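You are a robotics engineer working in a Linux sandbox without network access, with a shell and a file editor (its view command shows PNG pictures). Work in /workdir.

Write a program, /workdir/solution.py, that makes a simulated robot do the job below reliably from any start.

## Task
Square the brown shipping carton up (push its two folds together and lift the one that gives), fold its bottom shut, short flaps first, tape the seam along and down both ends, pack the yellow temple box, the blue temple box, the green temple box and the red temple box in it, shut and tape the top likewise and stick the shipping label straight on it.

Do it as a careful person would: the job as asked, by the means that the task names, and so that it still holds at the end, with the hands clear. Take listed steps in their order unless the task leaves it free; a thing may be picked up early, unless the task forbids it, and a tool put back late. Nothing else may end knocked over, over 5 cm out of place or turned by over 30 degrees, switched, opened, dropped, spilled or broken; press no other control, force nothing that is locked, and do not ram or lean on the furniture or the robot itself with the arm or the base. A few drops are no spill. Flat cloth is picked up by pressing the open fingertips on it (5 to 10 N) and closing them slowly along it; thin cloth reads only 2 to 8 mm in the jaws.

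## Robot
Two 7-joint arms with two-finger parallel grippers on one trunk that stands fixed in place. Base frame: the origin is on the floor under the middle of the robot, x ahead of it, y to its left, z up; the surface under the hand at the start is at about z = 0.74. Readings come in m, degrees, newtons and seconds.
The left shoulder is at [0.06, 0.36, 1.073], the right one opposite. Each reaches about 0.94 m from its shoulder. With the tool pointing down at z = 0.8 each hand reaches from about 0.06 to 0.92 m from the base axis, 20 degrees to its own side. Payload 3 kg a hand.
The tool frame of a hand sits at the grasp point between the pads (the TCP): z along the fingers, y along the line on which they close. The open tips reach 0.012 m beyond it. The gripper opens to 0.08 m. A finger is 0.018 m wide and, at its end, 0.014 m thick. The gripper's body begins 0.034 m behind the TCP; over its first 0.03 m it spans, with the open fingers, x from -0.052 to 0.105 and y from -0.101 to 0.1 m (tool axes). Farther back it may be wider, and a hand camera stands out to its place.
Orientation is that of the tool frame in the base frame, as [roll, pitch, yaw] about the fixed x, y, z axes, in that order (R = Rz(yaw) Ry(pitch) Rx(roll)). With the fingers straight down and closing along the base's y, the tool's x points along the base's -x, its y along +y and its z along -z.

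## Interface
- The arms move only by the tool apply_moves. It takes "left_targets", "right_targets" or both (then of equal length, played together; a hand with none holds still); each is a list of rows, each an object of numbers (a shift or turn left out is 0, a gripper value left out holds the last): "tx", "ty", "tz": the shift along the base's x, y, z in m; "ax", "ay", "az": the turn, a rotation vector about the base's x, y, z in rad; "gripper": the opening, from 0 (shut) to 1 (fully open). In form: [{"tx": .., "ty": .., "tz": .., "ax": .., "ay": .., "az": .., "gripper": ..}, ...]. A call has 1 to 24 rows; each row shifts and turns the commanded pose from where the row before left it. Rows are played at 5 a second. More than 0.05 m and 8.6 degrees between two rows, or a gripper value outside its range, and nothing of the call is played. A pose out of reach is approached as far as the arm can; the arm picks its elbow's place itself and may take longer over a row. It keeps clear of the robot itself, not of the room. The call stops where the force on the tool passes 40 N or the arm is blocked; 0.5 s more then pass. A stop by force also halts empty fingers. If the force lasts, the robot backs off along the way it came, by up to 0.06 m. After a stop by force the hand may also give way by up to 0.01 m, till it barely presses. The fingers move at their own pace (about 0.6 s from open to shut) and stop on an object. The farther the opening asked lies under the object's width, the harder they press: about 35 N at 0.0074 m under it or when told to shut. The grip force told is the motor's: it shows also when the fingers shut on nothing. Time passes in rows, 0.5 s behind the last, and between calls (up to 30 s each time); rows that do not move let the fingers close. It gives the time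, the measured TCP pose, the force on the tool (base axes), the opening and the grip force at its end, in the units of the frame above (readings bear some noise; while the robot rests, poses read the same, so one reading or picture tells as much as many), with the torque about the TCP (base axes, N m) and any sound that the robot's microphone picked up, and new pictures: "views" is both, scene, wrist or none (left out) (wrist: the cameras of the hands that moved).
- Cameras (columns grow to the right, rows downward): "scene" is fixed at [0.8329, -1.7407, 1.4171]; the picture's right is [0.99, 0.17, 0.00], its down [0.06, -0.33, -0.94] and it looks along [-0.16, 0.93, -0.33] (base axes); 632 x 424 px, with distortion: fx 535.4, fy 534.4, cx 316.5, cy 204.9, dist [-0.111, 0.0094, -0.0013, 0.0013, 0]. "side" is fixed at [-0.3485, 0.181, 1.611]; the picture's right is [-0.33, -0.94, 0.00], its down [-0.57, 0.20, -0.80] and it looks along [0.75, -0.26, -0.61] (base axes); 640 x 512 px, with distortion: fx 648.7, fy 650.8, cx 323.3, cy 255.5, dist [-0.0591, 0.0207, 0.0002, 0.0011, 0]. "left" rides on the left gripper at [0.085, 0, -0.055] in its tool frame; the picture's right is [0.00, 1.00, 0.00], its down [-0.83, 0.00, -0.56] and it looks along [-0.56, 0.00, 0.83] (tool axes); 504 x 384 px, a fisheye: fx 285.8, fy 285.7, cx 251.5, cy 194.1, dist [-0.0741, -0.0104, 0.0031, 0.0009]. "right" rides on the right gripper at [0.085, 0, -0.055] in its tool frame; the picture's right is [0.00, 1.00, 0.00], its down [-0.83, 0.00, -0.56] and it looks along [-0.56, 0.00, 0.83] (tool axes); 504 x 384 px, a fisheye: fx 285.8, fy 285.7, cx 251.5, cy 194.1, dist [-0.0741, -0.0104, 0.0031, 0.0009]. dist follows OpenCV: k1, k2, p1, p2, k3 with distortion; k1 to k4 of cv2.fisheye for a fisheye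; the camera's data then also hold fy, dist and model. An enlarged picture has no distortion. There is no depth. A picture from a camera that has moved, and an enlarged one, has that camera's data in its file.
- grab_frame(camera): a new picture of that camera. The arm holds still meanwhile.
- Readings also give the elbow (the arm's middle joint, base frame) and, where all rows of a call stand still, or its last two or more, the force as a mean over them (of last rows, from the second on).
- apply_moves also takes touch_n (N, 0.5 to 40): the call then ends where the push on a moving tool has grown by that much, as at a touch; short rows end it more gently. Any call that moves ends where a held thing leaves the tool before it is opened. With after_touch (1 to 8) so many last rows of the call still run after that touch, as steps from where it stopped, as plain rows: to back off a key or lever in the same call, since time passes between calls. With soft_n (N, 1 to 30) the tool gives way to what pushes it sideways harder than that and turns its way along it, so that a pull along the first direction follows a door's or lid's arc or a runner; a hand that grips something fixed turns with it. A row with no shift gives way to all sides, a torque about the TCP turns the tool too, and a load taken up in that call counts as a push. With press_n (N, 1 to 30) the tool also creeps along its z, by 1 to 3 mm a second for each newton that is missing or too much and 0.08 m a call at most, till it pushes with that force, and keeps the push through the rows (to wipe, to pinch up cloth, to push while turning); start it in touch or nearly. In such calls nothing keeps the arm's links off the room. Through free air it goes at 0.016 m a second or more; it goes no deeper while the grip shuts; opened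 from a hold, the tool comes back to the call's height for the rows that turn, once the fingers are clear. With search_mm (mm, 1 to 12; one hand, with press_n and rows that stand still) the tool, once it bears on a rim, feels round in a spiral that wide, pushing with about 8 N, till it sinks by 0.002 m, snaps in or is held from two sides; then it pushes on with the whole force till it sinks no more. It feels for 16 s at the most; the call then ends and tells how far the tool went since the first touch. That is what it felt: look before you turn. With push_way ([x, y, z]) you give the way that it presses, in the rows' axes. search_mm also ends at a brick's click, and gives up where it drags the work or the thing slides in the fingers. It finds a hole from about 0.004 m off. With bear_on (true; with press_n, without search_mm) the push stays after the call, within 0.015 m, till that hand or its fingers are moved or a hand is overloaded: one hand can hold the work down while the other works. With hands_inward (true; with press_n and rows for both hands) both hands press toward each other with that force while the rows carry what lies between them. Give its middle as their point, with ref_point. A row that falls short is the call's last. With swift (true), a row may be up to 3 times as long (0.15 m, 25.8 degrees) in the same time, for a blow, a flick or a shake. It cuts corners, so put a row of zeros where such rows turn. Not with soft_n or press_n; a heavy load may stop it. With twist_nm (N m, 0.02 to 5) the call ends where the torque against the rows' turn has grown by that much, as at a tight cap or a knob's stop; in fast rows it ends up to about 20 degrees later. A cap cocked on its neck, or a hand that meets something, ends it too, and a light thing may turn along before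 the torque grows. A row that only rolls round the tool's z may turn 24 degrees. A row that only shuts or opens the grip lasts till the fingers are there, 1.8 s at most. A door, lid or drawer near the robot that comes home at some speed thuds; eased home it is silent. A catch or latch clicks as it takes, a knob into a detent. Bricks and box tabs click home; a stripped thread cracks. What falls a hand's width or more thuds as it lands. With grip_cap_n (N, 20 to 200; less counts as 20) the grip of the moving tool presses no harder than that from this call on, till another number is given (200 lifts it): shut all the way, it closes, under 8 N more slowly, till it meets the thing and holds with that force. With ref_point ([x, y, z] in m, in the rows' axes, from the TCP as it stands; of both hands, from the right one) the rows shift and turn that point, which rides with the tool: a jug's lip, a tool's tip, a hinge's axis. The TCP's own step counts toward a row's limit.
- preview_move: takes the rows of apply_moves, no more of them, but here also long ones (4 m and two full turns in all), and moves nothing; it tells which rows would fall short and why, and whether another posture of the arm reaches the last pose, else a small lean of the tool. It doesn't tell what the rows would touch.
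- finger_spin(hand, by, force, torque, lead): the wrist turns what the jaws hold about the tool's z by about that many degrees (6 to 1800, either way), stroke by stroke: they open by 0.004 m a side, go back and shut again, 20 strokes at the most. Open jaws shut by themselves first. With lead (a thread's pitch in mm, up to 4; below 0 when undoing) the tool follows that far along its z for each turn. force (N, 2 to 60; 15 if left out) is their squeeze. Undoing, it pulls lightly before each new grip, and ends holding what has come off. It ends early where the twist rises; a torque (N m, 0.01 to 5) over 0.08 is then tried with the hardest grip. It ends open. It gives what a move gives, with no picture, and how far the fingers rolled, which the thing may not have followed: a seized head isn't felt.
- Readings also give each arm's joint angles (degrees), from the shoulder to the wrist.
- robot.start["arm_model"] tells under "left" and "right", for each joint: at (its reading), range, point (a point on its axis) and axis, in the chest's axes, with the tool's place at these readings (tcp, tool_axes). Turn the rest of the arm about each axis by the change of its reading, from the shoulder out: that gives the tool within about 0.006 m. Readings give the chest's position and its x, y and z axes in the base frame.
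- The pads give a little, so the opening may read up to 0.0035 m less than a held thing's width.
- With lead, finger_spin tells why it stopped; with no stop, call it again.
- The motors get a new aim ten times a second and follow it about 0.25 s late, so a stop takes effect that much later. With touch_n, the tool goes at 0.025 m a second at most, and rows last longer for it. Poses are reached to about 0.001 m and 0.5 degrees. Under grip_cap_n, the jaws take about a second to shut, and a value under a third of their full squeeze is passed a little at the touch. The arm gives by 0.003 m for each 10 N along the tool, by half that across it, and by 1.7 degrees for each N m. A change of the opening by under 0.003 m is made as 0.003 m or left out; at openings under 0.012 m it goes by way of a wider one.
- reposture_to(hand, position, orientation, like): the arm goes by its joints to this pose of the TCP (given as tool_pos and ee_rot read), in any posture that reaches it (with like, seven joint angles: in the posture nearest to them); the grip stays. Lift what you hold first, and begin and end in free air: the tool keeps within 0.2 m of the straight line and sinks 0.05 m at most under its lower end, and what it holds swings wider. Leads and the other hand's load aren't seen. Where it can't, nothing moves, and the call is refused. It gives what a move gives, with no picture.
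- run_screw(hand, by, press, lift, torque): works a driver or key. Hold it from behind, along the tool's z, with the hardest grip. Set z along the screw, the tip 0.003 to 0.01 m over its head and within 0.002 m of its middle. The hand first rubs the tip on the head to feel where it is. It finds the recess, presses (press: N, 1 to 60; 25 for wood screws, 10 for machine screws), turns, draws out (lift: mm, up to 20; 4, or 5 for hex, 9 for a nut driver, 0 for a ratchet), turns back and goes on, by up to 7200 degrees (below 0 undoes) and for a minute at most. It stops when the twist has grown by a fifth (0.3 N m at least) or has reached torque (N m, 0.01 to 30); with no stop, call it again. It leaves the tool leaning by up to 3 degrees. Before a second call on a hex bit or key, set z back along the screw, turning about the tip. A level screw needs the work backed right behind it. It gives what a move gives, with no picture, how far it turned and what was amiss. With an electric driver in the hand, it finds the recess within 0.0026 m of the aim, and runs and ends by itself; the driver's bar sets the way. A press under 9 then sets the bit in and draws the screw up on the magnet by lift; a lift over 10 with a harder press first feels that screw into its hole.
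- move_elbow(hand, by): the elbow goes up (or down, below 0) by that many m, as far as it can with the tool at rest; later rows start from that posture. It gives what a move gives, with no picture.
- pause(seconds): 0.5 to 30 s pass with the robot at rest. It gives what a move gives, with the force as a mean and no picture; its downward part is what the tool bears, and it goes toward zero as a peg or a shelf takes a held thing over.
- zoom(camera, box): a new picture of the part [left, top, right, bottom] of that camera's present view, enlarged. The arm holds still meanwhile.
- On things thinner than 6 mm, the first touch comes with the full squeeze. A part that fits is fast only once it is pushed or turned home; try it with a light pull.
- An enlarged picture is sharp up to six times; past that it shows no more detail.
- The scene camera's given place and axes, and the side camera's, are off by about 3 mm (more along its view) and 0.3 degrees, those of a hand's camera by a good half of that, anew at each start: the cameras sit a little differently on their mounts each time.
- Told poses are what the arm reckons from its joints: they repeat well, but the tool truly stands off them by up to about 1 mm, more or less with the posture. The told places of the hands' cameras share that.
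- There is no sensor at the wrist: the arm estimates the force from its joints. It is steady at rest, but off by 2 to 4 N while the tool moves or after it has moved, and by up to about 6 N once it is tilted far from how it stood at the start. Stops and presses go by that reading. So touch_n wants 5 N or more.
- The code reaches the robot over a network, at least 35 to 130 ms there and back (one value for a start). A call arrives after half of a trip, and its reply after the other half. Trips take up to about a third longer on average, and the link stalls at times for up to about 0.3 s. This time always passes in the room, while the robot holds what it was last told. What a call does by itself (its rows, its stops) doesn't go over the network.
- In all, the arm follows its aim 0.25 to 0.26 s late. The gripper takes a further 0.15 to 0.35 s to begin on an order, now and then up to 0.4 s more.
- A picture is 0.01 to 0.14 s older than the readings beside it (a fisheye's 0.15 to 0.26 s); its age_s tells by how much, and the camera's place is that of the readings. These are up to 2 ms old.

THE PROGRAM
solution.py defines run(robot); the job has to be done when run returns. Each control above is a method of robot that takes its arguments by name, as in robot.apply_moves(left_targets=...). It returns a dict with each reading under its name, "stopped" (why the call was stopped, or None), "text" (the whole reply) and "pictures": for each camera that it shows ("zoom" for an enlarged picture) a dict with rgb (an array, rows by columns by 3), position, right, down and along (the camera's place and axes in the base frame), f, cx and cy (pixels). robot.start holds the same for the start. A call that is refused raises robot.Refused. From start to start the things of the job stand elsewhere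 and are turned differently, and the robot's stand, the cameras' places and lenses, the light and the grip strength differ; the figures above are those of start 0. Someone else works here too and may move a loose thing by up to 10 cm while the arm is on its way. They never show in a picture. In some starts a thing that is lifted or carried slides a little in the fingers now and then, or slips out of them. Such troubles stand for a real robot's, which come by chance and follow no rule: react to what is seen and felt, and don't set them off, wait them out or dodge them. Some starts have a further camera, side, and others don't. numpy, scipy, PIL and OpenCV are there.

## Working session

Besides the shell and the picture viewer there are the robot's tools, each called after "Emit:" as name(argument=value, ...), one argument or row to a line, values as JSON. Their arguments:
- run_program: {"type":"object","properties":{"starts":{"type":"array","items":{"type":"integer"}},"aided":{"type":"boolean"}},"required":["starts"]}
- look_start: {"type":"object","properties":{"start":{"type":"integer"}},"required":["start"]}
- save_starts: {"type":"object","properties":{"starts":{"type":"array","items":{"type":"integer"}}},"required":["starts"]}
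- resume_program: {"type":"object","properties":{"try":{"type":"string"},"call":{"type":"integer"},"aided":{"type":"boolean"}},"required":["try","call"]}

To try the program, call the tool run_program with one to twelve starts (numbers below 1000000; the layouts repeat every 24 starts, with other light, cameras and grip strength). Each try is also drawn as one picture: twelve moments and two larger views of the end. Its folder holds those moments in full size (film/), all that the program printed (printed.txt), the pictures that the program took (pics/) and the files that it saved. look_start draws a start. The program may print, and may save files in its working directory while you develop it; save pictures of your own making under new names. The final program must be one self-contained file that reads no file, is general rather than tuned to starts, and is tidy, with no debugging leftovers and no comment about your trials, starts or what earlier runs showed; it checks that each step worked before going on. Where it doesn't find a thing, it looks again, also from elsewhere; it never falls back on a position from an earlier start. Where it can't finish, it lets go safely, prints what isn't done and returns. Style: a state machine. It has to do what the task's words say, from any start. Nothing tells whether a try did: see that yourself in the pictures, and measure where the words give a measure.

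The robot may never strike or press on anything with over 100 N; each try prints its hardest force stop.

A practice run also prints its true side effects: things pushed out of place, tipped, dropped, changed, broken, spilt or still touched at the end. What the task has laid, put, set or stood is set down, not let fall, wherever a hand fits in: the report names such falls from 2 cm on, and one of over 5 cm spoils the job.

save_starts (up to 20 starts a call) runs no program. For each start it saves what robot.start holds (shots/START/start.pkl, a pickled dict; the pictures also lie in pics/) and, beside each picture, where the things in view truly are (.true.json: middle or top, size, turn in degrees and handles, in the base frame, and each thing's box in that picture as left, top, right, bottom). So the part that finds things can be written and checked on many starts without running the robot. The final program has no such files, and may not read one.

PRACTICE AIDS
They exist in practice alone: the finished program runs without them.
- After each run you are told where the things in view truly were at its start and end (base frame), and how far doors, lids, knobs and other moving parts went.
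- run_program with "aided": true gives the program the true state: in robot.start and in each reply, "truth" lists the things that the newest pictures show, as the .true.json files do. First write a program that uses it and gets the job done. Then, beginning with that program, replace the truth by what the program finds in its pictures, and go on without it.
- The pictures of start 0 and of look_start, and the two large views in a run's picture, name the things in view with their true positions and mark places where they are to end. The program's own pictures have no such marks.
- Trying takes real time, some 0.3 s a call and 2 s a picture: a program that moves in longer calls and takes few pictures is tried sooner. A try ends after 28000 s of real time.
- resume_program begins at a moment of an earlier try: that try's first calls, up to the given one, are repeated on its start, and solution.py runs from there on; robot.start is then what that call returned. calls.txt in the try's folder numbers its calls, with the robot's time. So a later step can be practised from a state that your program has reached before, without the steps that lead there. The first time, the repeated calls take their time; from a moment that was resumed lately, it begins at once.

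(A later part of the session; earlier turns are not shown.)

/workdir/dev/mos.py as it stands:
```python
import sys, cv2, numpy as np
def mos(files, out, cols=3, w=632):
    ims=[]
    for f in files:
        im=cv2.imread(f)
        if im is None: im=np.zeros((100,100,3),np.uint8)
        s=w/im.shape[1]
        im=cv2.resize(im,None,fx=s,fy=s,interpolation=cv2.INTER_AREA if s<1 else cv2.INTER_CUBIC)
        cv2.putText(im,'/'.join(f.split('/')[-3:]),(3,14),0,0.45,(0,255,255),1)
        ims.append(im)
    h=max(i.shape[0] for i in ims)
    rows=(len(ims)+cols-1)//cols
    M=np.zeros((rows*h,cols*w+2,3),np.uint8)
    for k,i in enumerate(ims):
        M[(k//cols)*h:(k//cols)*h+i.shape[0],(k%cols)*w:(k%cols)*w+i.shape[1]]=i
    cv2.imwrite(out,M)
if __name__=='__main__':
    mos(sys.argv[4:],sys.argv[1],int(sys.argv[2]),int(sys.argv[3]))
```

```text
start 271: the program ran to its end; ended at 1033 s after 501 calls; force stops 0; side effects: none; picture: runs/121_start271/film.png
truly, at the start (base frame, m): brown shipping carton middle [0.645, -0.168, 0.742], turned -45.0 degrees; yellow temple box middle [0.457, -0.094, 0.757], turned 47.0 degrees; brown shipping carton inside top [0.613, -0.2, 0.828], turned -45.0 degrees; blue temple box middle [0.4, -0.018, 0.757], turned -88.0 degrees; green temple box middle [0.564, 0.012, 0.757], turned 46.0 degrees; red temple box middle [0.507, 0.069, 0.757], turned 43.0 degrees; shipping label middle [0.634, 0.139, 0.815], turned -45.0 degrees; label feeder middle [0.653, 0.158, 0.777], turned -45.0 degrees; brown shipping carton back bottom flap middle [0.699, -0.355, 0.752], turned to 0.0 degrees (shut 90.0, open 0.0); brown shipping carton front bottom flap middle [0.579, -0.235, 0.742], turned to 0.0 degrees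 (shut 90.0, open 0.0); brown shipping carton left bottom flap middle [0.556, -0.207, 0.749], turned to 0.0 degrees (shut 90.0, open 0.0); brown shipping carton right bottom flap middle [0.726, -0.377, 0.745], turned to -0.0 degrees (shut 90.0, open 0.0); brown shipping carton back wall middle [0.765, -0.288, 0.752], turned to 178.0 degrees (shut 90.0, open 0.0); brown shipping carton left wall middle [0.62, -0.143, 0.749], turned to 2.0 degrees (shut 90.0, open 0.0); brown shipping carton right wall middle [0.79, -0.313, 0.745], turned to 2.0 degrees (shut 90.0, open 0.0); brown shipping carton back top flap middle [0.831, -0.222, 0.752], turned to 0.0 degrees (shut 90.0, open 0.0)
truly, at the end (base frame, m): brown shipping carton middle [0.694, -0.179, 0.792], turned -59.0 degrees; yellow temple box middle [0.585, -0.137, 0.764], turned 35.0 degrees; brown shipping carton inside top [0.619, -0.223, 0.748], turned -59.0 degrees; blue temple box middle [0.683, -0.3, 0.764], turned -150.0 degrees; green temple box middle [0.662, -0.263, 0.764], turned -150.0 degrees; red temple box middle [0.625, -0.2, 0.762], turned 33.0 degrees; shipping label middle [0.667, -0.218, 0.845], turned 30.0 degrees; brown shipping carton back top flap middle [0.585, -0.251, 0.843], turned to 90.0 degrees (shut 90.0, open 0.0); brown shipping carton right top flap middle [0.66, -0.294, 0.839], turned to 89.9 degrees (shut 90.0, open 0.0); brown shipping carton back wall middle [0.548, -0.273, 0.792], turned to 92.3 degrees (shut 90.0, open 0.0); brown shipping carton right wall middle [0.683, -0.33, 0.792], turned to 87.7 degrees (shut 90.0, open 0.0); brown shipping carton front top flap middle [0.657, -0.201, 0.843], turned to 90.2 degrees (shut 90.0, open 0.0)
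truly, parts that move: brown shipping carton back bottom flap turns from 90 (shut) to 0 (open) degrees: 0 at the start, -5.2 to 90.3 on the way, 90 at the end; brown shipping carton front bottom flap turns from 90 (shut) to 0 (open) degrees: 0 at the start, -1.5 to 90.3 on the way, 90 at the end; brown shipping carton left bottom flap turns from 90 (shut) to 0 (open) degrees: 0 at the start, 0 to 131.1 on the way, 89.7 at the end; brown shipping carton right bottom flap turns from 90 (shut) to 0 (open) degrees: -0 at the start, -0 to 130.8 on the way, 89.7 at the end; brown shipping carton back wall turns from 90 (shut) to 0 (open) degrees: 178 at the start, 47.9 to 178 on the way, 92.3 at the end; brown shipping carton left wall turns from 90 (shut) to 0 (open) degrees: 2 at the start, 2 to 132.1 on the way, 87.7 at the end; brown shipping carton right wall turns from 90 (shut) to 0 (open) degrees: 2 at the start, 2 to 132.1 on the way, 87.7 at the end; brown shipping carton back top flap turns from 90 (shut) to 0 (open) degrees: 0 at the start, -0.5 to 90.3 on the way, 90 at the end
The carton is packed, taped and labelled.

start 272: the program ran to its end; ended at 1020 s after 505 calls; force stops 0; side effects: none; picture: runs/121_start272/film.png
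truly, at the start (base frame, m): brown shipping carton middle [0.645, -0.239, 0.742], turned -45.0 degrees; yellow temple box middle [0.457, -0.165, 0.757], turned 47.0 degrees; brown shipping carton inside top [0.613, -0.271, 0.828], turned -45.0 degrees; blue temple box middle [0.378, -0.091, 0.757], turned 20.0 degrees; green temple box middle [0.564, -0.059, 0.757], turned 46.0 degrees; red temple box middle [0.507, -0.002, 0.757], turned 43.0 degrees; shipping label middle [0.634, 0.068, 0.815], turned -45.0 degrees; label feeder middle [0.653, 0.087, 0.777], turned -45.0 degrees; brown shipping carton left bottom flap middle [0.556, -0.278, 0.749], turned to 0.0 degrees (shut 90.0, open 0.0); brown shipping carton front bottom flap middle [0.578, -0.305, 0.742], turned to 0.0 degrees (shut 90.0, open 0.0); brown shipping carton left wall middle [0.62, -0.214, 0.749], turned to 2.0 degrees (shut 90.0, open 0.0); brown shipping carton left top flap middle [0.684, -0.151, 0.749], turned to 0.0 degrees (shut 90.0, open 0.0); brown shipping carton front top flap middle [0.711, -0.173, 0.742], turned to 0.0 degrees (shut 90.0, open 0.0); brown shipping carton back bottom flap middle [0.699, -0.426, 0.752], turned to 0.0 degrees (shut 90.0, open 0.0)
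truly, at the end (base frame, m): brown shipping carton middle [0.66, -0.217, 0.792], turned -59.0 degrees; yellow temple box middle [0.55, -0.174, 0.764], turned 36.0 degrees; brown shipping carton inside top [0.586, -0.262, 0.748], turned -59.0 degrees; blue temple box middle [0.649, -0.337, 0.764], turned 29.0 degrees; green temple box middle [0.573, -0.209, 0.764], turned 36.0 degrees; red temple box middle [0.612, -0.27, 0.762], turned 33.0 degrees; shipping label middle [0.628, -0.253, 0.845], turned 31.0 degrees; brown shipping carton right top flap middle [0.626, -0.333, 0.839], turned to 89.9 degrees (shut 90.0, open 0.0); brown shipping carton back top flap middle [0.551, -0.289, 0.843], turned to 90.0 degrees (shut 90.0, open 0.0); brown shipping carton back wall middle [0.514, -0.311, 0.792], turned to 92.1 degrees (shut 90.0, open 0.0); brown shipping carton right wall middle [0.65, -0.369, 0.792], turned to 87.9 degrees (shut 90.0, open 0.0); brown shipping carton front top flap middle [0.623, -0.239, 0.843], turned to 90.2 degrees (shut 90.0, open 0.0); brown shipping carton left top flap middle [0.548, -0.196, 0.839], turned to 89.9 degrees (shut 90.0, open 0.0); brown shipping carton right bottom flap middle [0.626, -0.333, 0.745], turned to 89.7 degrees (shut 90.0, open 0.0); brown shipping carton back bottom flap middle [0.551, -0.289, 0.742], turned to 90.0 degrees (shut 90.0, open 0.0)
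truly, parts that move: brown shipping carton left bottom flap turns from 90 (shut) to 0 (open) degrees: 0 at the start, -0.3 to 130.9 on the way, 89.7 at the end; brown shipping carton front bottom flap turns from 90 (shut) to 0 (open) degrees: 0 at the start, -1.5 to 90.3 on the way, 90 at the end; brown shipping carton left wall turns from 90 (shut) to 0 (open) degrees: 2 at the start, 2 to 131.9 on the way, 87.9 at the end; brown shipping carton left top flap turns from 90 (shut) to 0 (open) degrees: 0 at the start, -0.9 to 131.4 on the way, 89.9 at the end; brown shipping carton front top flap turns from 90 (shut) to 0 (open) degrees: 0 at the start, -4.2 to 90.3 on the way, 90.2 at the end; brown shipping carton back bottom flap turns from 90 (shut) to 0 (open) degrees: 0 at the start, -5.1 to 90.3 on the way, 90 at the end; brown shipping carton right wall turns from 90 (shut) to 0 (open) degrees: 2 at the start, 2 to 131.9 on the way, 87.9 at the end; brown shipping carton right bottom flap turns from 90 (shut) to 0 (open) degrees: -0 at the start, -0.8 to 130.4 on the way, 89.7 at the end
The carton is packed, taped and labelled.

start 273: the program ran to its end; ended at 1013 s after 504 calls; force stops 0; side effects: none; picture: runs/121_start273/film.png
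truly, at the start (base frame, m): brown shipping carton middle [0.652, -0.176, 0.742], turned -59.0 degrees; yellow temple box middle [0.427, -0.143, 0.757], turned 56.0 degrees; brown shipping carton inside top [0.614, -0.199, 0.828], turned -59.0 degrees; blue temple box middle [0.361, -0.09, 0.757], turned -128.0 degrees; green temple box middle [0.522, -0.03, 0.757], turned -157.0 degrees; red temple box middle [0.455, 0.035, 0.757], turned 58.0 degrees; shipping label middle [0.575, 0.122, 0.815], turned -57.0 degrees; label feeder middle [0.597, 0.136, 0.777], turned -57.0 degrees; brown shipping carton left bottom flap middle [0.557, -0.193, 0.749], turned to 0.0 degrees (shut 90.0, open 0.0); brown shipping carton front bottom flap middle [0.572, -0.225, 0.742], turned to 0.0 degrees (shut 90.0, open 0.0); brown shipping carton left wall middle [0.634, -0.146, 0.749], turned to 2.0 degrees (shut 90.0, open 0.0); brown shipping carton left top flap middle [0.711, -0.1, 0.749], turned to 0.0 degrees (shut 90.0, open 0.0); brown shipping carton back bottom flap middle [0.66, -0.37, 0.752], turned to 0.0 degrees (shut 90.0, open 0.0); brown shipping carton right bottom flap middle [0.681, -0.398, 0.745], turned to -0.0 degrees (shut 90.0, open 0.0); brown shipping carton front top flap middle [0.733, -0.128, 0.742], turned to 0.0 degrees (shut 90.0, open 0.0); brown shipping carton back wall middle [0.74, -0.322, 0.752], turned to 178.0 degrees (shut 90.0, open 0.0)
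truly, at the end (base frame, m): brown shipping carton middle [0.659, -0.216, 0.792], turned -59.0 degrees; yellow temple box middle [0.549, -0.174, 0.764], turned 37.0 degrees; brown shipping carton inside top [0.585, -0.26, 0.748], turned -59.0 degrees; blue temple box middle [0.648, -0.337, 0.764], turned -151.0 degrees; green temple box middle [0.628, -0.3, 0.764], turned -151.0 degrees; red temple box middle [0.592, -0.238, 0.762], turned 32.0 degrees; shipping label middle [0.629, -0.254, 0.845], turned 30.0 degrees; brown shipping carton right top flap middle [0.625, -0.331, 0.839], turned to 89.9 degrees (shut 90.0, open 0.0); brown shipping carton back top flap middle [0.55, -0.287, 0.843], turned to 90.0 degrees (shut 90.0, open 0.0); brown shipping carton back wall middle [0.513, -0.309, 0.792], turned to 92.0 degrees (shut 90.0, open 0.0); brown shipping carton right wall middle [0.648, -0.368, 0.792], turned to 88.0 degrees (shut 90.0, open 0.0); brown shipping carton front top flap middle [0.622, -0.238, 0.843], turned to 90.2 degrees (shut 90.0, open 0.0); brown shipping carton left top flap middle [0.547, -0.194, 0.839], turned to 89.9 degrees (shut 90.0, open 0.0); brown shipping carton right bottom flap middle [0.625, -0.331, 0.745], turned to 89.7 degrees (shut 90.0, open 0.0); brown shipping carton back bottom flap middle [0.55, -0.287, 0.742], turned to 90.0 degrees (shut 90.0, open 0.0)
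truly, parts that move: brown shipping carton left bottom flap turns from 90 (shut) to 0 (open) degrees: 0 at the start, -0.6 to 130.4 on the way, 89.7 at the end; brown shipping carton front bottom flap turns from 90 (shut) to 0 (open) degrees: 0 at the start, -1.5 to 90.3 on the way, 90 at the end; brown shipping carton left wall turns from 90 (shut) to 0 (open) degrees: 2 at the start, 2 to 131.6 on the way, 88 at the end; brown shipping carton left top flap turns from 90 (shut) to 0 (open) degrees: 0 at the start, -0.8 to 132.5 on the way, 89.9 at the end; brown shipping carton back bottom flap turns from 90 (shut) to 0 (open) degrees: 0 at the start, -5.2 to 90.3 on the way, 90 at the end; brown shipping carton right bottom flap turns from 90 (shut) to 0 (open) degrees: -0 at the start, -0 to 131.3 on the way, 89.7 at the end; brown shipping carton front top flap turns from 90 (shut) to 0 (open) degrees: 0 at the start, -4 to 90.3 on the way, 90.2 at the end; brown shipping carton back wall turns from 90 (shut) to 0 (open) degrees: 178 at the start, 48.4 to 178 on the way, 92 at the end
The carton is packed, taped and labelled.

start 278: the program ran to its end; ended at 579 s after 259 calls; force stops 0; side effects: none; picture: runs/121_start278/film.png
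truly, at the start (base frame, m): brown shipping carton middle [0.645, -0.168, 0.742], turned -45.0 degrees; yellow temple box middle [0.457, -0.094, 0.757], turned 47.0 degrees; brown shipping carton inside top [0.613, -0.2, 0.828], turned -45.0 degrees; blue temple box middle [0.401, -0.038, 0.757], turned 43.0 degrees; green temple box middle [0.564, 0.012, 0.757], turned 46.0 degrees; red temple box middle [0.496, 0.114, 0.757], turned -112.0 degrees; shipping label middle [0.634, 0.139, 0.815], turned -45.0 degrees; label feeder middle [0.653, 0.158, 0.777], turned -45.0 degrees; brown shipping carton front bottom flap middle [0.578, -0.235, 0.742], turned to 0.0 degrees (shut 90.0, open 0.0); brown shipping carton left bottom flap middle [0.556, -0.207, 0.749], turned to 0.0 degrees (shut 90.0, open 0.0); brown shipping carton back bottom flap middle [0.699, -0.355, 0.752], turned to 0.0 degrees (shut 90.0, open 0.0); brown shipping carton left wall middle [0.62, -0.144, 0.749], turned to 2.0 degrees (shut 90.0, open 0.0); brown shipping carton back wall middle [0.765, -0.289, 0.752], turned to 178.0 degrees (shut 90.0, open 0.0); brown shipping carton right bottom flap middle [0.726, -0.377, 0.745], turned to -0.0 degrees (shut 90.0, open 0.0); brown shipping carton right wall middle [0.79, -0.314, 0.745], turned to 2.0 degrees (shut 90.0, open 0.0); brown shipping carton left top flap middle [0.684, -0.08, 0.749], turned to 0.0 degrees (shut 90.0, open 0.0)
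truly, at the end (base frame, m): brown shipping carton middle [0.556, -0.275, 0.876], turned -54.0 degrees; yellow temple box middle [0.457, -0.094, 0.757], turned 47.0 degrees; brown shipping carton inside top [0.627, -0.224, 0.921], turned -54.0 degrees; blue temple box middle [0.401, -0.038, 0.757], turned 43.0 degrees; green temple box middle [0.564, 0.012, 0.757], turned 46.0 degrees; red temple box middle [0.496, 0.114, 0.757], turned -112.0 degrees; shipping label middle [0.634, 0.139, 0.815], turned -45.0 degrees; brown shipping carton front bottom flap middle [0.584, -0.255, 0.953], turned to 53.2 degrees (shut 90.0, open 0.0); brown shipping carton right bottom flap middle [0.676, -0.29, 0.924], turned to 88.9 degrees (shut 90.0, open 0.0); brown shipping carton right wall middle [0.7, -0.326, 0.876], turned to 87.7 degrees (shut 90.0, open 0.0); brown shipping carton back bottom flap middle [0.673, -0.199, 0.953], turned to 53.2 degrees (shut 90.0, open 0.0); brown shipping carton left bottom flap middle [0.582, -0.164, 0.924], turned to 88.9 degrees (shut 90.0, open 0.0); brown shipping carton front top flap middle [0.557, -0.275, 0.783], turned to 0.8 degrees (shut 90.0, open 0.0); brown shipping carton right top flap middle [0.7, -0.326, 0.787], turned to 0.0 degrees (shut 90.0, open 0.0); brown shipping carton left wall middle [0.558, -0.128, 0.876], turned to 87.7 degrees (shut 90.0, open 0.0)
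truly, parts that move: brown shipping carton front bottom flap turns from 90 (shut) to 0 (open) degrees: 0 at the start, -1.5 to 90.3 on the way, 53.2 at the end; brown shipping carton left bottom flap turns from 90 (shut) to 0 (open) degrees: 0 at the start, -0.1 to 130.3 on the way, 88.9 at the end; brown shipping carton back bottom flap turns from 90 (shut) to 0 (open) degrees: 0 at the start, -5.3 to 90.3 on the way, 53.2 at the end; brown shipping carton left wall turns from 90 (shut) to 0 (open) degrees: 2 at the start, 2 to 131.8 on the way, 87.7 at the end; brown shipping carton back wall turns from 90 (shut) to 0 (open) degrees: 178 at the start, 48.2 to 178 on the way, 92.3 at the end; brown shipping carton right bottom flap turns from 90 (shut) to 0 (open) degrees: -0 at the start, -0.2 to 130.1 on the way, 88.9 at the end; brown shipping carton right wall turns from 90 (shut) to 0 (open) degrees: 2 at the start, 2 to 131.8 on the way, 87.7 at the end; brown shipping carton left top flap turns from 90 (shut) to 0 (open) degrees: 0 at the start, -0.5 to 0 on the way, -0.4 at the end
fold_short_flaps: the standing carton is not where it was
recover_folding: the standing carton is not where it was
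fold_long_flaps: a long flap is not down
fold_long_flaps: a long flap is not down
fold_long_flaps: a long flap is not down
fold_long_flaps: a long flap is not down
fold_long_flaps: a long flap is not down
fold_long_flaps: a long flap is not down
fold_long_flaps: a long flap is not down
Not done: fold its bottom; tape its bottom; pack the boxes; fold its top; tape its top; put the tape gun back; stick the label on straight
```

```bash
cd /workdir && cat src/60_tape.py | sed -n '1,400p' | grep -n "" | sed -n '1,330p' | cut -d: -f2-
```

```text
    # ---- taping

    def see_gun(self):
        """Find the lying tape gun, from further places if need be."""
        for yaw, pitch, distance in ((-5, 20, 0.36), (20, 15, 0.42), (-25, 25, 0.46)):
            view = looking_at(self.gun(GUN_MIDDLE), distance, aim(yaw, pitch))
            self.arms.fly(right=within_reach("right", view), jaws={"right": STROKE}, rest=1)
            found = find_gun(self.arms.shot("right"), self.gun(GUN_MIDDLE), 0.35)
            if found:
                self.gun = found
                return found
        raise Trouble("the tape gun can't be seen")

    def has_room(self, hands, guns):
        """Whether the right arm reaches these poses, and it and the gun stay off the carton and the leaflet."""
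        fixed = [*self.carton.boards(), self.leaflet()]

        def arm_fits(pose):
            forearm = np.linspace(pose(0, 0, -0.2), SHOULDER["right"], 20)
            return (slack("right", pose) > -0.023 and clearance(forearm, fixed) > 0.065
                    and clearance(pose(hand_skin(STROKE)), fixed) > 0.008)

        def gun_room(gun):
            points = np.vstack(gun_shapes(gun) + [gun(ROLLER)])
            return min(clearance(points, fixed[:-1]) - 0.015, clearance(points, fixed[-1:]) + 0.02,
                       self.table.local(gun(GUN_PIVOT))[1] - 0.07, 0)

        return all(map(arm_fits, hands)) and min(map(gun_room, guns)) > gun_room(guns[0]) - 0.002

    def way_of_swinging(self, gun, angle):
        """The hand's poses that turn the lying gun about its roll, with one finger at the end of its handle:
        the far finger of the open hand pulls (angle below 0), the shut fingers push. None if there is no room."""

        def touching(turn, yaw, gap=0.0):
            place = swung(gun, turn)(-0.046, (0.013 + gap) * np.sign(angle), 0.004)
            return Pose(place + rot(Z, yaw) @ Y * (STROKE / 2 if angle < 0 else FINGER), aim(yaw, pitch))

        farthest, turns = max(angle, 0), np.linspace(0, angle, 6)
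        pitch = 40 if np.linalg.norm((swung(gun, farthest).p - SHOULDER["right"])[:2]) > 0.8 else 20
        yaws = gun.yaw + farthest - np.arange(20, 41, 4)
        yaw = next((y for y in yaws if slack("right", touching(farthest, y, 0.007)) > 0.006), yaws[-1])
        way = [touching(0, yaw, 0.007 if angle < 0 else 0.012), *(touching(turn, yaw) for turn in turns),
               touching(angle, yaw, 0.008)]
        return way if self.has_room([way[0], way[-2]], [swung(gun, turn) for turn in turns]) else None

    def swing_gun(self, angle):
        arms, (start, *stroke, end) = self.arms, self.way_of_swinging(self.gun, angle)
        arms.fly(right=within_reach("right", start.moved(Z * 0.07)), jaws={"right": STROKE * (angle < 0)}, rest=2)
        arms.move(right=start, step=0.015)
        arms.move(right=stroke, step=0.012)
        arms.fly(right=[end, end.moved(Z * 0.07 - 0.02 * unit(end.R[:, 2] * (1, 1, 0)))], step=0.02)

    def easing_swing(self, gun, ease):
        """The angle of the swing after which the gun is best taken; None if none makes it so easy."""
        angle = max((side * angle for angle in range(6, 46, 2) for side in (-1, 1)),
                    key=lambda angle: ease_of_taking(swung(gun, angle)))
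        return angle if ease_of_taking(swung(gun, angle)) > ease and self.way_of_swinging(gun, angle) else None

    def way_of_towing(self, spot, guns):
        """The hand's poses with a fingertip on a spot of the gun in these poses; None if there is no room,
        or if the spot overhangs the table: pressed there, the gun would tip off."""
        if min(self.table.local(gun(spot))[1] for gun in guns) < 0.015:
            return None
        ways = sorted(([towing(gun(spot), pitch) for gun in guns] for pitch in (35, 45, 55, 67)),
                      key=lambda way: max(0.01, *[-slack("right", pose) for pose in way]))
        return next((way for way in ways if self.has_room(way, guns)), None)

    def way_by_roll(self, gun, shift):
        """A way that shifts the gun by the near rim of its roll."""
        hub = gun(GUN_HUB)
        rim = gun.local(hub + 0.042 * unit((SHOULDER["right"] - hub) * (1, 1, 0)))
        return self.way_of_towing(rim, [gun.moved(shift * share) for share in np.linspace(0, 1, 4)])

    def way_by_handle(self, gun):
        """A way that draws the roll nearer by the handle, or first turns a handle that points elsewhere."""
        turn = wrap(bearing(gun(GUN_HEEL) - SHOULDER["right"]) + 29 - gun.yaw)
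        if abs(turn) < 40:
            plans = [[gun, gun.at(-length, 0, 0)] for length in (0.04, 0.025)]
        else:
            plans = [[swung(gun, angle, GUN_HEEL) for angle in np.linspace(0, np.clip(turn, -most, most), 7)]
                     for most in (90, 50)]
        ways = (self.way_of_towing(vec(x, 0, 0.016), guns) for guns in plans for x in (-0.054, -0.025, 0.005))
        return next(filter(None, ways), None)

    def tow_gun(self, way):
        """Press the fingertip on the lying gun and lead it along a way."""
        arms, way = self.arms, [within_reach("right", pose, -0.017) for pose in way]
        arms.grip(right=STROKE)
        arms.reposture("right", within_reach("right", way[0].moved(Z * 0.13), 0.03), TAKING_GUN)
        arms.fly(right=[way[0].moved(Z * 0.04), way[0].moved(Z * 0.008)], step=0.015)
        arms.move(right=way[0].moved(-Z * 0.018), step=0.002, touch_n=7, leeway=0.01)
        pressed = arms.target["right"].moved(-Z * 0.0012)
        arms.move(right=[pressed] + [pose.moved(Z * (pressed.p - pose.p)) for pose in way[1:]],
                  step=0.006, touch_n=25, leeway=0.01)
        end = arms.target["right"]
        arms.fly(right=[end.moved(Z * 0.035), within_reach("right", end.moved(Z * 0.15), 0.03)], step=0.015)
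        self.park("right")

    def ways_into_reach(self, gun):
        """By the roll to where a swing will do; else by the handle; else by the roll to where that can be got at."""
        shifts = [rot(Z, course) @ X * length for length in np.arange(0.05, 0.22, 0.02) for course in range(0, 360, 20)]
        yield from (self.way_by_roll(gun, shift) for shift in shifts
                    if self.easing_swing(gun.moved(shift * 0.8), 0.011))
        yield self.way_by_handle(gun)
        yield from (self.way_by_roll(gun, shift) for shift in shifts if self.way_by_handle(gun.moved(shift * 0.8)))

    def shift_gun(self):
        """Swing the gun's handle into reach. A gun that lies too far off or too askew for that is towed."""
        if angle := self.easing_swing(self.gun, 0.003):
            self.swing_gun(angle)
        else:
            way = next(filter(None, self.ways_into_reach(self.gun)), None)
            require(way, "the tape gun is out of reach")
            self.tow_gun(way)
            if not self.taped:
                self.press_seam()
        self.see_gun()
        return "take_gun"

    def find_gun_home(self):
        """Where someone has moved the gun to, it belongs from now on."""
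        last = self.gun
        if np.linalg.norm(self.see_gun()(GUN_MIDDLE) - last(GUN_MIDDLE)) > 0.02:
            self.gun_home, self.gun_place = self.gun, None
        return "take_gun"

    def take_gun(self):
        """Grip the gun behind its roll and lift it."""
        arms = self.arms
        if ease_of_taking(self.gun) < 0.003:
            return "shift_gun"
        arms.reposture("right", (self.gun @ GUN_GRIP).moved(Z * 0.09), TAKING_GUN)
        require(arms.joints("right")[4] > 0, "the right wrist is turned the wrong way")
        gun = find_gun(arms.shot("right", BODY_ROW), self.gun(GUN_MIDDLE), 0.25)
        if gun is None or np.linalg.norm(gun.p - self.gun.p) > 0.015:
            return "find_gun_home"
        self.gun, self.gun_place, grip = gun, self.gun_place or gun, gun @ GUN_GRIP
        arms.move(right=[grip.moved(Z * 0.03), grip], jaws={"right": 0.05}, step=0.015)
        arms.grip(right=0)
        self.grip = GUN_GRIP
        arms.move(right=[grip.moved(Z * 0.02), grip.moved(Z * 0.1 - gun.R[:, 0] * 0.02)], step=0.015, rest=1)
        self.see_gun_in_hand()
        return "lay_gun_down" if self.taped else "bring_gun"

    def holds_gun(self):
        return self.grip is not None and 0.018 < self.arms.opening("right") < 0.032

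    def see_gun_in_hand(self):
        """Measure how the gun sits in the jaws: it may slide and tilt between the pads. Shading
        feigns a small tilt, so only a large one is believed."""
        require(self.holds_gun(), "the tape gun is not in the jaws")
        shot = self.arms.shot("right", BODY_ROW)
        shot.hiding.clear()
        ideal, pads = self.arms.pose("right") @ GUN_GRIP.inverse(), GUN_GRIP.p

        def seat(q):
            return ideal.at(*(pads + q[:3]), rot(Y, q[3]) @ rot(Z, q[4]), pads)

        view = View(shot, ideal(0.095, 0.015, 0.02), 0.07)
        found, score = fit([(view, view.evidence("red"))], lambda q: gun_red_shapes(seat(q)), np.zeros(5),
                           (0.007, 0.001, 0.003, 3, 1), pull=vec(0, 30, 30, 0, 30), rounds=30)
        if score > 0.2:      # else glare hides the roll's hub, and the last measure stands
            tilted = abs(found[3]) > 3.6
            self.grip = seat(found * (1, 0, tilted, tilted, 0)).inverse() @ self.arms.pose("right")

    def rolling(self, x, z, swing):
        """The right hand's pose for the gun's roller at x, z in the plane of the seam, with the
        gun's head swung to the right from straight down and the roller's axis along the end walls."""
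        R = np.column_stack([vec(sin(swing), 0, -cos(swing)), vec(cos(swing), 0, sin(swing)), -Y])
        return self.carton.pose.at(x, 0, z, rot(Z, self.carton.shear - 90) @ R, ROLLER) @ self.grip

    def off_the_edge(self, pose, most=0.07):
        """A pose of the right hand, shifted away from the table's edge as far as the arm reaches with ease."""
        poses = (pose.moved(self.carton.pose.R @ (Y + Z / 4) * shift) for shift in np.linspace(most, 0, 8))
        return next((there for there in poses if slack("right", there) > 0.025), within_reach("right", pose, 0))

    def carrying_gun(self):
        """Poses and postures from the gun's place to the carton's right end; the elbow swings over."""

        def level(x, y, z, yaw, most):
            return self.off_the_edge(self.carton.pose.at(x, y, z, rot(Z, yaw) @ GUN_GRIP.R), most)

        return [(level(0.27, -0.04, 0.28, 100, 0.03), (30, 35, -55, 95, 70, 55, 95)),
                (level(0.24, -0.08, 0.33, 125, 0.07), (-15, 10, 0, 105, 35, 55, 85)),
                (level(0.24, -0.08, 0.33, 160, 0.1), (-65, 30, 60, 100, 0, 80, 70)),
                (self.off_the_edge(self.rolling(0.16, 0.26, -60)), (-80, 55, 80, 100, 25, 42, -30))]

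    def carry_gun(self, pose, like):
        self.arms.reposture("right", pose, like)
        require(self.holds_gun(), "the tape gun has left the jaws")

    def bring_gun(self):
        for pose, like in self.carrying_gun():
            self.carry_gun(pose, like)
        return "tape_right_end"

    def on_seam(self, station, lift=0.0):
        """The hand's pose at a station of the tape's way: its length from the middle of the seam
        (to the right), how far the board there faces right from up, and the gun's swing."""
        length, facing, swing = station
        out = ROLLER_RADIUS + lift
        return self.rolling(np.clip(length, -END, END) + out * sin(facing),
                            self.carton.top - max(abs(length) - END, 0) + out * cos(facing), swing)

    def held_back(self, station):
        """How far the roller stands off its aim, outward from the board."""
        arms, roller = self.arms, self.grip.local(ROLLER)
        outward = self.carton.pose.R @ vec(sin(station[1]), 0, cos(station[1]))
        return (arms.pose("right")(roller) - arms.target["right"](roller)) @ outward

    def bear_on(self, station):
        """Set the roller's aim so deep that the board holds the roller back by its bite."""
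        for _ in range(8):
            missing = self.bite + self.idle - self.held_back(station)
            pried = self.arms.opening("right") - 0.0227      # a weak grip gives way before the arm does
            if pried > 0:
                missing = min(missing, -0.002 * (pried > 0.0008))
            if abs(missing) < 0.0009:
                return
            self.depth += np.clip(missing, -0.004, 0.0028)
            self.arms.move(right=self.on_seam(station, -self.depth), step=0.002)
        raise Trouble("the roller finds no firm board")

    def set_roller(self, station, cant=0):
        """From just off the board, look how the gun sits and set the roller down, canted so far."""
        self.arms.move(right=self.on_seam(station, 0.007), step=0.01, rest=1)
        self.see_gun_in_hand()
        self.grip = Pose().at(*ROLLER, rot(Y, cant), ROLLER) @ self.grip
        self.depth, self.idle, self.since_rip = 0.0, max(self.held_back(station), 0), [station]
        self.arms.move(right=[self.on_seam(station, 0.006), self.on_seam(station)], step=0.003)

    def lay_tape(self, *stations):
        """Roll on through the stations. The roll rips for each 2 cm that it pays out; where the
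        tape snaps or stays silent, the roller starts again, otherwise canted, where it last ripped."""
        arms, ahead, cants = self.arms, [], [2, -2, 4, -4]
        for a, b in zip((self.since_rip[-1], *stations), stations):
            ahead += list(np.linspace(a, b, int(abs(b[0] - a[0]) / 0.017) + 2)[1:])
        while ahead:
            passed = self.since_rip
            self.bear_on(passed[-1])
            passed.append(ahead.pop(0))
            arms.move(right=self.on_seam(passed[-1], -self.depth), step=0.004, turn=4)
            heard = arms.listen()
            silent = abs(passed[-1][0] - passed[0][0]) > 0.04 and "rip" not in heard
            if silent or ("snap" in heard and len(passed) > 2):
                require(cants, "the tape does not stick")
                arms.move(right=[self.on_seam(station, 0.007) for station in passed[::-1]], step=0.01)
                self.set_roller(passed[0], cants.pop(0))
                ahead = passed[1:] + ahead
            elif "rip" in heard:
                self.since_rip = passed[-1:]

    def tape_right_end(self):
        """Start the strip low on the right wall and roll it up over the edge."""
        arms, first, last = self.arms, (END + 0.048, 90, -55), (END - 0.004, 0, -52)
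        arms.move(right=[self.on_seam((END, 90, -60), 0.025), self.on_seam(first, 0.02)], step=0.02)
        self.bite = ROLLER_BITE
        self.set_roller(first)
        self.lay_tape((END + 0.03, 90, -64), (END + 0.002, 90, -64))
        arms.move(right=self.on_seam((END, 65, -62), -0.6 * self.depth - 0.001), step=0.003)
        self.depth, self.idle, self.since_rip = 0.0025, 0.0, [last]
        arms.move(right=[self.on_seam(station, -self.depth) for station in ((END, 35, -58), last)], step=0.003)
        return "tape_seam"

    def tape_seam(self):
        """Roll on to the left edge; the left hand lets go of the seam on the way."""
        arms = self.arms
        self.lay_tape((0.1, 0, -38))
        for station in ((0.075, 0, -27), (0.06, 0, -20), (0.045, 0, -12), (0.03, 0, -5), (0.015, 0, -3)):
            self.lay_tape(station)
            for _ in range(5):      # with the elbow low, the wrist turns over instead of bending back
                turned, bent = arms.joints("right")[4:6]
                if ((turned > -70 and station[0] > 0.04) or bent < 9) and arms.now["right_elbow"][2] > 1.14:
                    arms.call("move_elbow", hand="right", by=-0.035)
        self.lay_tape((-0.01, 0, 0))
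        require(arms.joints("right")[5] > -15, "the right wrist bends the wrong way")
        waiting = self.steadying(0.28, -0.12)
        arms.move(left=arms.target["left"].moved(Z * 0.04 - self.carton.pose.R[:, 0] * 0.02), step=0.015)
        arms.fly(left=waiting, jaws={"left": 0})
        arms.reposture("left", waiting, (35, 15, -5, 85, 35, 75, -155))
        self.lay_tape((0.01 - END, 0, 12))
        return "tape_left_end"

    def steadying(self, height, shift=0.0):
        """The left hand's shut fingers on the far flap, with the arm over the tape gun. They lean
        more where the carton stands farther off."""

        def leaning(more, x, z):
            return self.carton.pose.at(x - 0.053 - 0.002 * more, 0.062, self.carton.top + z + 0.0002 * more,
                                       aim(1.6 * more - 50, 30 + more) @ rot(Z, 70), TIP)

        return leaning(next((more for more in range(14) if slack("left", leaning(more, 0, 0.07)) > 0.012), 14),
                       shift, height)

    def tape_left_end(self):
        """Steady the carton, roll the strip down the left wall and tear it off."""
        arms = self.arms
        swing, tail, self.bite = (79, 0.05, 0.0039) if self.carton.upright else (82, 0.062, 0.0034)
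        first, low, last = [(-END - down, -90, swing) for down in (0.005, tail - 0.007, tail)]
        arms.move(right=[self.on_seam((0.01 - END, 0, s), 0.009) for s in np.linspace(12, swing, 5)], step=0.02)
        arms.move(left=[self.steadying(0.07), self.steadying(0.012)], step=0.025)
        arms.move(left=self.steadying(-0.0065), step=0.004)
        arms.move(right=[self.on_seam((-END, facing, swing), 0.008) for facing in (-30, -60, -90)], step=0.006)
        self.set_roller(first)
        self.lay_tape(low)
        arms.move(right=self.on_seam(last, -self.depth), step=0.004, rest=1)
        arms.move(right=self.on_seam(last, 0.02), step=0.01)
        arms.move(left=self.steadying(0.04), step=0.015)
        arms.fly(left=self.steadying(0.28, -0.12))
        arms.move(right=[self.rolling(-0.17, self.carton.top + 0.01, 65),
                         self.rolling(-0.16, self.carton.top + 0.09, 35)], step=0.02)
        require("snap" in arms.listen(), "the tape did not tear off")
        self.taped = True
        return "return_gun"

    def return_gun(self):
        """Carry the gun back from over the carton; the wrist turns back on the way."""
        arms, way = self.arms, self.carrying_gun()[::-1]
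        if arms.joints("right")[4] < -50:
            arms.move(right=[self.rolling(0, self.carton.top + 0.08, 10), self.rolling(0.15, 0.25, 2)], step=0.03)
            way.insert(0, (self.off_the_edge(self.rolling(0.16, 0.25, -25), 0.05), (-82, 62, 88, 110, -15, 22, -30)))
        start = min(range(len(way)), key=lambda i: np.abs(np.subtract(way[i][1], arms.joints("right"))).sum())
        for pose, like in way[start:]:
            self.carry_gun(pose, like)
        return "lay_gun_down"

    def lay_gun_down(self):
        """Lay the gun down where it was taken; if the seam is not taped yet, it is taken anew."""
        arms = self.arms
```

```bash
cd /workdir && for s in 265 268 278; do ls runs/121_start$s/pics/*.png | awk -F/ '{printf "%s ", $NF}' | sed 's/.png//g'; echo; done; python3 dev/mos.py dev/m.png 4 400 runs/121_start265/film/0[789]_* runs/121_start265/film/11_* runs/121_start268/film/0[789]_* runs/121_start268/film/11_* runs/121_start278/film/0[234]_* runs/121_start278/film/11_*
```

```text
000_left 000_right 000_scene 000_side 002_right 003_left 006_left 007_right 023_left 024_right 044_left 045_right 048_left 063_left 064_right 078_left 079_right 091_left 092_right 109_right 112_right 119_right 121_right 126_right 134_right 183_right 203_left 204_right 206_right 218_left 219_right 221_right 223_right 232_left 233_right 236_right 238_right 248_left 249_right 251_right 253_right 263_left 264_right 266_right 268_right 279_right 281_right 283_right 289_left 290_right 292_right 294_right 296_right 302_left 303_right 305_right 307_right 309_right 314_left 315_right 317_right 320_right 322_right 
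000_left 000_right 000_scene 000_side 002_right 003_left 006_left 007_right 022_left 023_right 043_left 044_right 046_left 062_left 063_right 078_left 079_right 090_left 091_right 108_right 111_right 118_right 120_right 125_right 133_right 178_right 200_left 201_right 203_right 214_right 225_right 235_right 241_left 242_right 244_right 249_left 250_right 253_right 258_left 259_right 261_right 267_left 268_right 270_right 275_left 276_right 279_right 284_left 285_right 287_right 293_left 294_right 296_right 
000_left 000_right 000_scene 000_side 002_right 003_left 006_left 007_right 022_left 023_right 043_left 044_right 047_left 061_left 062_right 078_left 079_right 091_left 092_right 098_left 099_right 105_left 106_right 125_right 131_left 132_right 151_right 157_left 158_right 176_right 182_left 183_right 201_right 206_left 207_right 212_left 213_right 233_left 234_right 252_right 257_left 258_right 276_right 281_left 282_right 299_right 
```

View /workdir/dev/m.png

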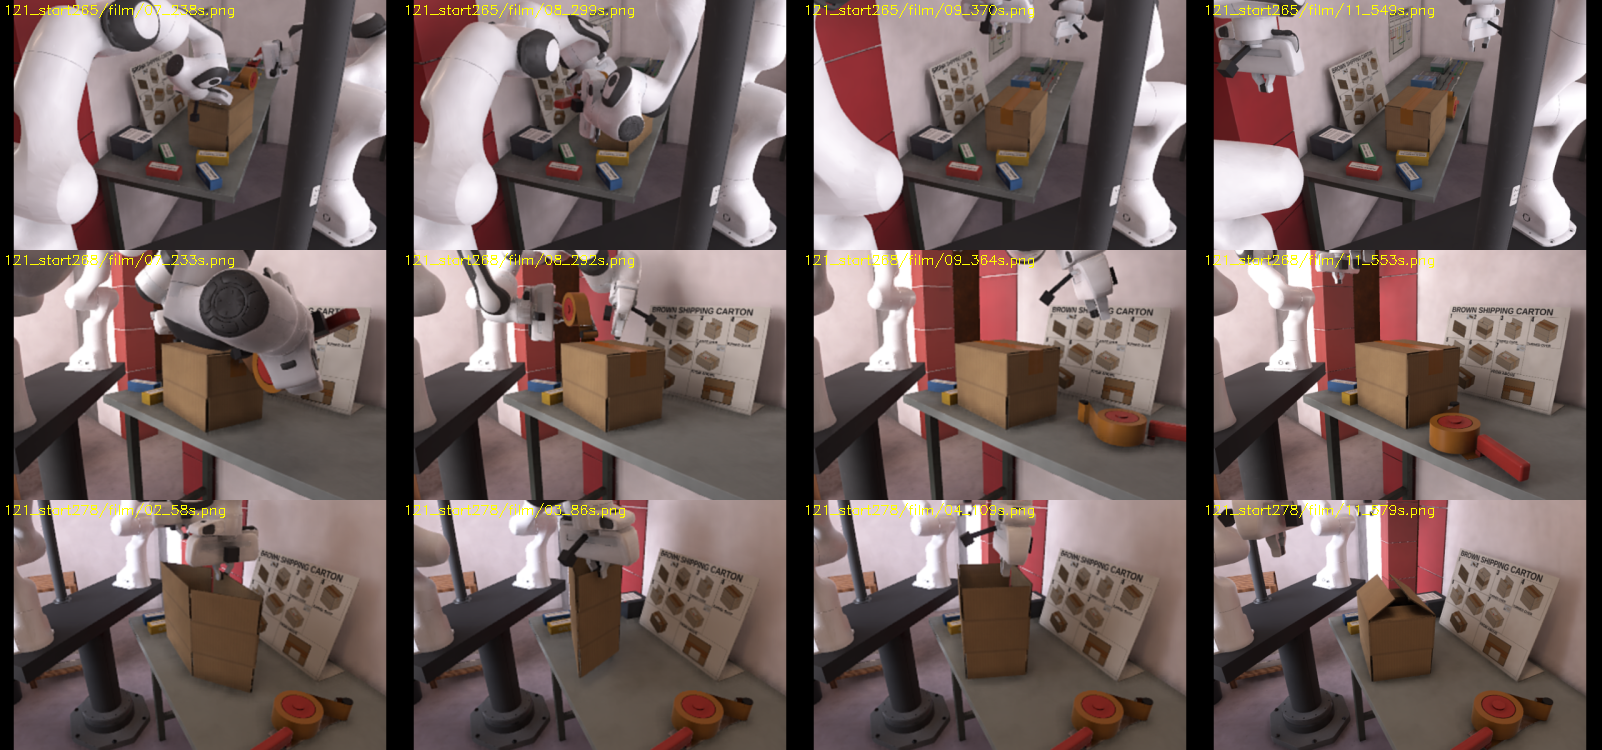

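```bash
cd /workdir && P=runs/121_start; python3 dev/mos.py dev/m.png 4 440 ${P}278/pics/{091_left,092_right,098_left,099_right,105_left,106_right,125_right,151_right}.png ${P}265/pics/{206_right,221_right,236_right,281_right}.png ${P}268/pics/{203_right,214_right,225_right,235_right}.png; sed -n '330,420p' src/60_tape.py; grep -n "def fold_short_flaps" -A135 src/50_job.py
```

```text
        arms = self.arms
        self.see_gun_in_hand()
        down = self.gun_place @ self.grip
        self.carry_gun(down.moved(Z * 0.09), TAKING_GUN)
        arms.move(right=down.moved(Z * 0.02), step=0.015)
        arms.move(right=down, step=0.005, touch_n=12)
        arms.grip(right=0.05)
        self.gun, self.grip = self.gun_place, None
        arms.fly(right=down.moved(Z * 0.1))
        return "check_tape" if self.taped else "look_again_for_gun"

    def check_tape(self):
        """Look at the strip from both ends. One with gaps gets another over it."""
        arms, carton = self.arms, self.carton
        self.park("right")
        arms.fly(left=PARKED["left"])
        arms.fly(right=looking_at(carton.pose(END, 0, carton.top), 0.36, aim(carton.pose.yaw + 160, 20)),
                 left=looking_at(carton.pose(0, 0, carton.top), 0.46, aim(self.table.yaw, 25)), rest=1)
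        shots, self.strips = [arms.shot(hand) for hand in SHOULDER], self.strips + 1
        if bare_length(shots, self.see_carton(shots, flaps=SHUT)) < 0.015:
            self.done("tape its top" if carton.upright else "tape its bottom")
        elif self.strips < 3:
            self.taped = False
            return "look_again_for_gun"
        return "tidy_gun" if carton.upright else "turn_over"

    def tidy_gun(self):
        """Swing the gun's handle back to how it lay, and push a gun that was towed back to its place."""
        home = self.gun_home
        for _ in range(4):
            gun = self.see_gun()
            angle, shift = wrap(home.yaw - gun.yaw), home(GUN_MIDDLE) - gun(GUN_MIDDLE)
            swing = np.clip(angle - 4 * np.sign(angle), -35, 35)
            way = next(filter(None, (self.way_by_roll(gun, shift * share) for share in (0.9, 0.75, 0.6))), None)
            if abs(angle) > 12 and self.way_of_swinging(gun, swing):
                self.swing_gun(swing)
            elif np.linalg.norm(shift) > 0.035 and way:
                self.tow_gun(way)
            else:
                break
        require(abs(angle) < 28 and np.linalg.norm(shift) < 0.045, "the tape gun is not back in its place")
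        self.done("put the tape gun back")
        return "take_label"

    def recover_taping(self):
        """Take the roller off the carton. A gun that is still held is laid down and taken anew."""
        arms, carton = self.arms, self.carton
        arms.settle("left", "right")
        if not self.holds_seam() and arms.pose("left").p[2] < carton.top + TABLE_Z + 0.2:
            arms.fly(left=within_reach("left", arms.target["left"].moved(Z * 0.04)), step=0.015)
            arms.fly(left=self.steadying(0.28, -0.12))
        gun = arms.pose("right") @ (self.grip or GUN_GRIP).inverse()
        x, _, z = carton.pose.local(gun(ROLLER))
        aside = carton.pose.R[:, 0] * np.sign(x) * 0.015 * (z < carton.top)
        if self.holds_gun() and gun.R[2, 2] > 0.7 and gun.p[2] < TABLE_Z + 0.2:
            arms.fly(right=arms.target["right"].moved(Z * 0.03), step=0.015)
            return "lay_gun_down"
        arms.fly(right=[arms.target["right"].moved(aside + Z * rise)
                        for rise in (0, max(carton.top + 0.06 - z, 0))], step=0.02)
        if self.holds_gun():
            return "return_gun"
        if self.grip:
            self.gun, self.grip = on_table(*gun(GUN_MIDDLE)[:2], self.gun.yaw, GUN_HEIGHT).at(*-GUN_MIDDLE), None
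        self.searches += self.taped and carton.upright      # once the top is taped, the job can go on without the gun
        return "look_again_for_gun" if self.searches < 4 else "check_tape"

    def look_again_for_gun(self):
        """After a mishap, measure the carton and the gun anew, and hold an untaped seam shut again."""
        arms = self.arms
        self.park("right")
        if self.taped:
            self.park("left")
            self.see_carton(spread=0.02, flaps=SHUT)
        elif self.holds_seam():
            self.press_seam()
            if not self.looks_shut() or self.misplaced():
                return "recover_folding"
        else:
            self.park("left")
            if min(self.see_carton(spread=0.02, flaps=(8, 0, 8, 0), doubt=True).flaps) < 78 or self.misplaced():
                return "recover_folding"
            self.carton.flaps[:] = 90
            arms.fly(left=self.carton.pose.at(-0.2, 0, self.carton.crease + 0.15, aim(0, 45)), jaws={"left": 0.048})
            self.press_seam()
        self.see_gun()
        return "take_gun"
272:    def fold_short_flaps(self):
273-        """Lead each short flap in by its rim, so far that it stays nearly shut."""
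274-        arms = self.arms
275-        self.park("left", "right")
276-        astray = self.misplaced()
277-        if astray and self.carton.upright:      # bottom up, it can't be clamped till its short flaps are down
278-            return "bring_back"
279-        for side, flap in ((1, RIGHT), (-1, LEFT)):
280-            carton = self.carton
281-            if carton.flaps[flap] > 62:
282-                continue
283-
284-            def pressing(angle):
285-                """Between the long flaps, the hand's back goes first and makes room for its camera."""
286-                reach, out = (FLAP - 0.002, 0.008) if angle <= 90 else (0.059, -FINGER)
287-                return carton.pose.at(side * (LONG / 2 + 0.0015 - reach * sin(angle) + out), y,
288-                                      carton.crease - INSET + reach * cos(angle) + 0.002 * sin(angle),
289-                                      aim(90, np.interp(angle, (68, 78, 90, 100), (-5, -14, -14, -12))), TIP)
290-
291-            first = carton.flaps[flap]
292-            y = 0.017 + FLAP / 2 * (sin(carton.flaps[NEAR]) - sin(carton.flaps[FAR]))      # between the long flaps
293-            arms.fly(left=PARKED["left"], right=pressing(first).moved(Z * (0.12 - FLAP * cos(first))),
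294-                     jaws={"right": 0}, rest=1)
295-            arms.move(right=[pressing(first).moved(Z * 0.008), pressing(first)], step=0.006)
296-            arms.move(right=[pressing(a) for a in (8, 16, 24, 35, 45) if a > first] or pressing(first), step=0.009)
297-            require(not arms.move(right=[pressing(a) for a in (55, 68, 78, 90) if a > first], step=0.005, touch_n=13),
298-                    "the hand does not pass between the long flaps")
299-            arms.move(right=[pressing(a) for a in (100, 110, 120, 130, 134 if carton.upright else 138)],
300-                      step=0.005, touch_n=12)
301-            arms.move(right=arms.target["right"].moved(Z * 0.07), step=0.015)
302-            arms.fly(right=pressing(90).moved(Z * 0.14))
303-            carton.flaps[flap] = 72
304-            self.see_carton(flaps=[10 if i == flap else 3 for i in range(4)])
305-            require(self.carton.flaps[flap] > 62, "a short flap did not stay down")
306-        return "bring_back" if astray and self.misplaced() else "fold_long_flaps"
307-
308-    def fold_long_flaps(self):
309-        """Hold the short flaps down, fold the long ones over them and keep the seam shut."""
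310-        arms, carton = self.arms, self.carton
311-        at, crease, hinge = carton.pose.at, carton.crease, SHORT / 2 + BOARD / 2
312-
313-        def pushing_far(angle):
314-            return at(-0.102, hinge - 0.058 * sin(angle) + 0.002 * cos(angle) + FINGER,
315-                      crease + 0.058 * cos(angle) + 0.002 * sin(angle), aim(0, 55), HEEL)
316-
317-        def pressing_near(angle):
318-            reach = FLAP - self.rim_press
319-            return at(0.04, reach * sin(angle) - hinge - 0.004,
320-                      crease + reach * cos(angle) + 0.002 * sin(angle), aim(90), TIP)
321-
322-        lean, hold = min(carton.flaps[FAR], 0) - 12, at(0, -0.04, crease - 0.005, aim(90, 8), TIP)
323-        arms.fly(right=hold.moved(Z * 0.125), left=at(-0.26, 0.06, crease + 0.15, aim(0, 45)),
324-                 jaws={"right": STROKE, "left": 0}, rest=1)
325-        arms.move(right=hold.moved(Z * 0.04), step=0.02)
326-        arms.move(right=hold, step=0.008)
327-        arms.move(left=[pushing_far(lean).moved(carton.pose.R @ vec(-0.068, 0, 0.022)), pushing_far(lean)], step=0.025)
328-        arms.move(left=[pushing_far(a) for a in (0, 10, 20, 30, 45, 60, 75, 90)]
329-                  + [at(-0.102, 0.0425, crease - 0.0025, aim(0, 55), HEEL)], step=0.008)
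330-        require(arms.force("left")[2] < 20, "the far flap does not go down")
331-        arms.fly(right=hold.moved(Z * 0.125), step=0.03)
332-        arms.move(right=[pressing_near(0).moved(Z * 0.035), pressing_near(0).moved(Z * 0.008)],
333-                  jaws={"right": 0}, step=0.015, rest=2)
334-        arms.move(right=[pressing_near(a) for a in (0, 8, 16, 24, 35, 45, 55, 65, 78, 90)]
335-                  + [at(0.04, 0, crease - 0.001, aim(90), TIP)], step=0.007)
336-        arms.move(left=[at(-0.102, 0.04, crease + 0.028, aim(0, 55), HEEL), self.holding_seam(0.03)],
337-                  jaws={"left": 0.048}, step=0.015, rest=2)
338-        arms.move(left=self.holding_seam(-0.008), step=0.007)
339-        arms.move(right=at(0.04, 0, crease + 0.06, aim(90)))
340-        carton.flaps[:], self.taped, self.strips = 90, False, 0
341-        if not self.looks_shut():
342-            self.rim_press = min(self.rim_press + 0.001, 0.005)
343-            raise Trouble("a long flap is not down")
344-        self.done("fold its top" if carton.upright else "fold its bottom")
345-        return "find_gun_home"
346-
347-    def looks_shut(self):
348-        """Measure the carton with the right hand alone, while the left one holds its seam."""
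349-        pose = self.carton.pose
350-        self.arms.fly(right=looking_at(pose(0.04, 0, self.carton.crease), 0.3, aim(pose.yaw + 90, 20)), rest=1)
351-        with contextlib.suppress(Trouble):
352-            return min(self.see_carton([self.arms.shot("right")], spread=0.006, flaps=SHUT, doubt=True).flaps) > 78
353-        return False
354-
355-    def holding_seam(self, height):
356-        """The left hand's open fingers on both long flaps, at their left end."""
357-        return self.carton.pose.at(-0.1, 0, self.carton.crease + height, aim(0, 50), HEEL)
358-
359-    def press_seam(self):
360-        """Bear on the seam anew, from above it: a stop of either hand relaxes the left one."""
361-        self.arms.move(left=self.holding_seam(0.025), step=0.025)
362-        self.arms.settle("left")
363-        self.arms.move(left=self.holding_seam(-0.008), step=0.007)
364-
365-    def holds_seam(self):
366-        return np.linalg.norm(self.arms.pose("left").p - self.holding_seam(0).p) < 0.02
```

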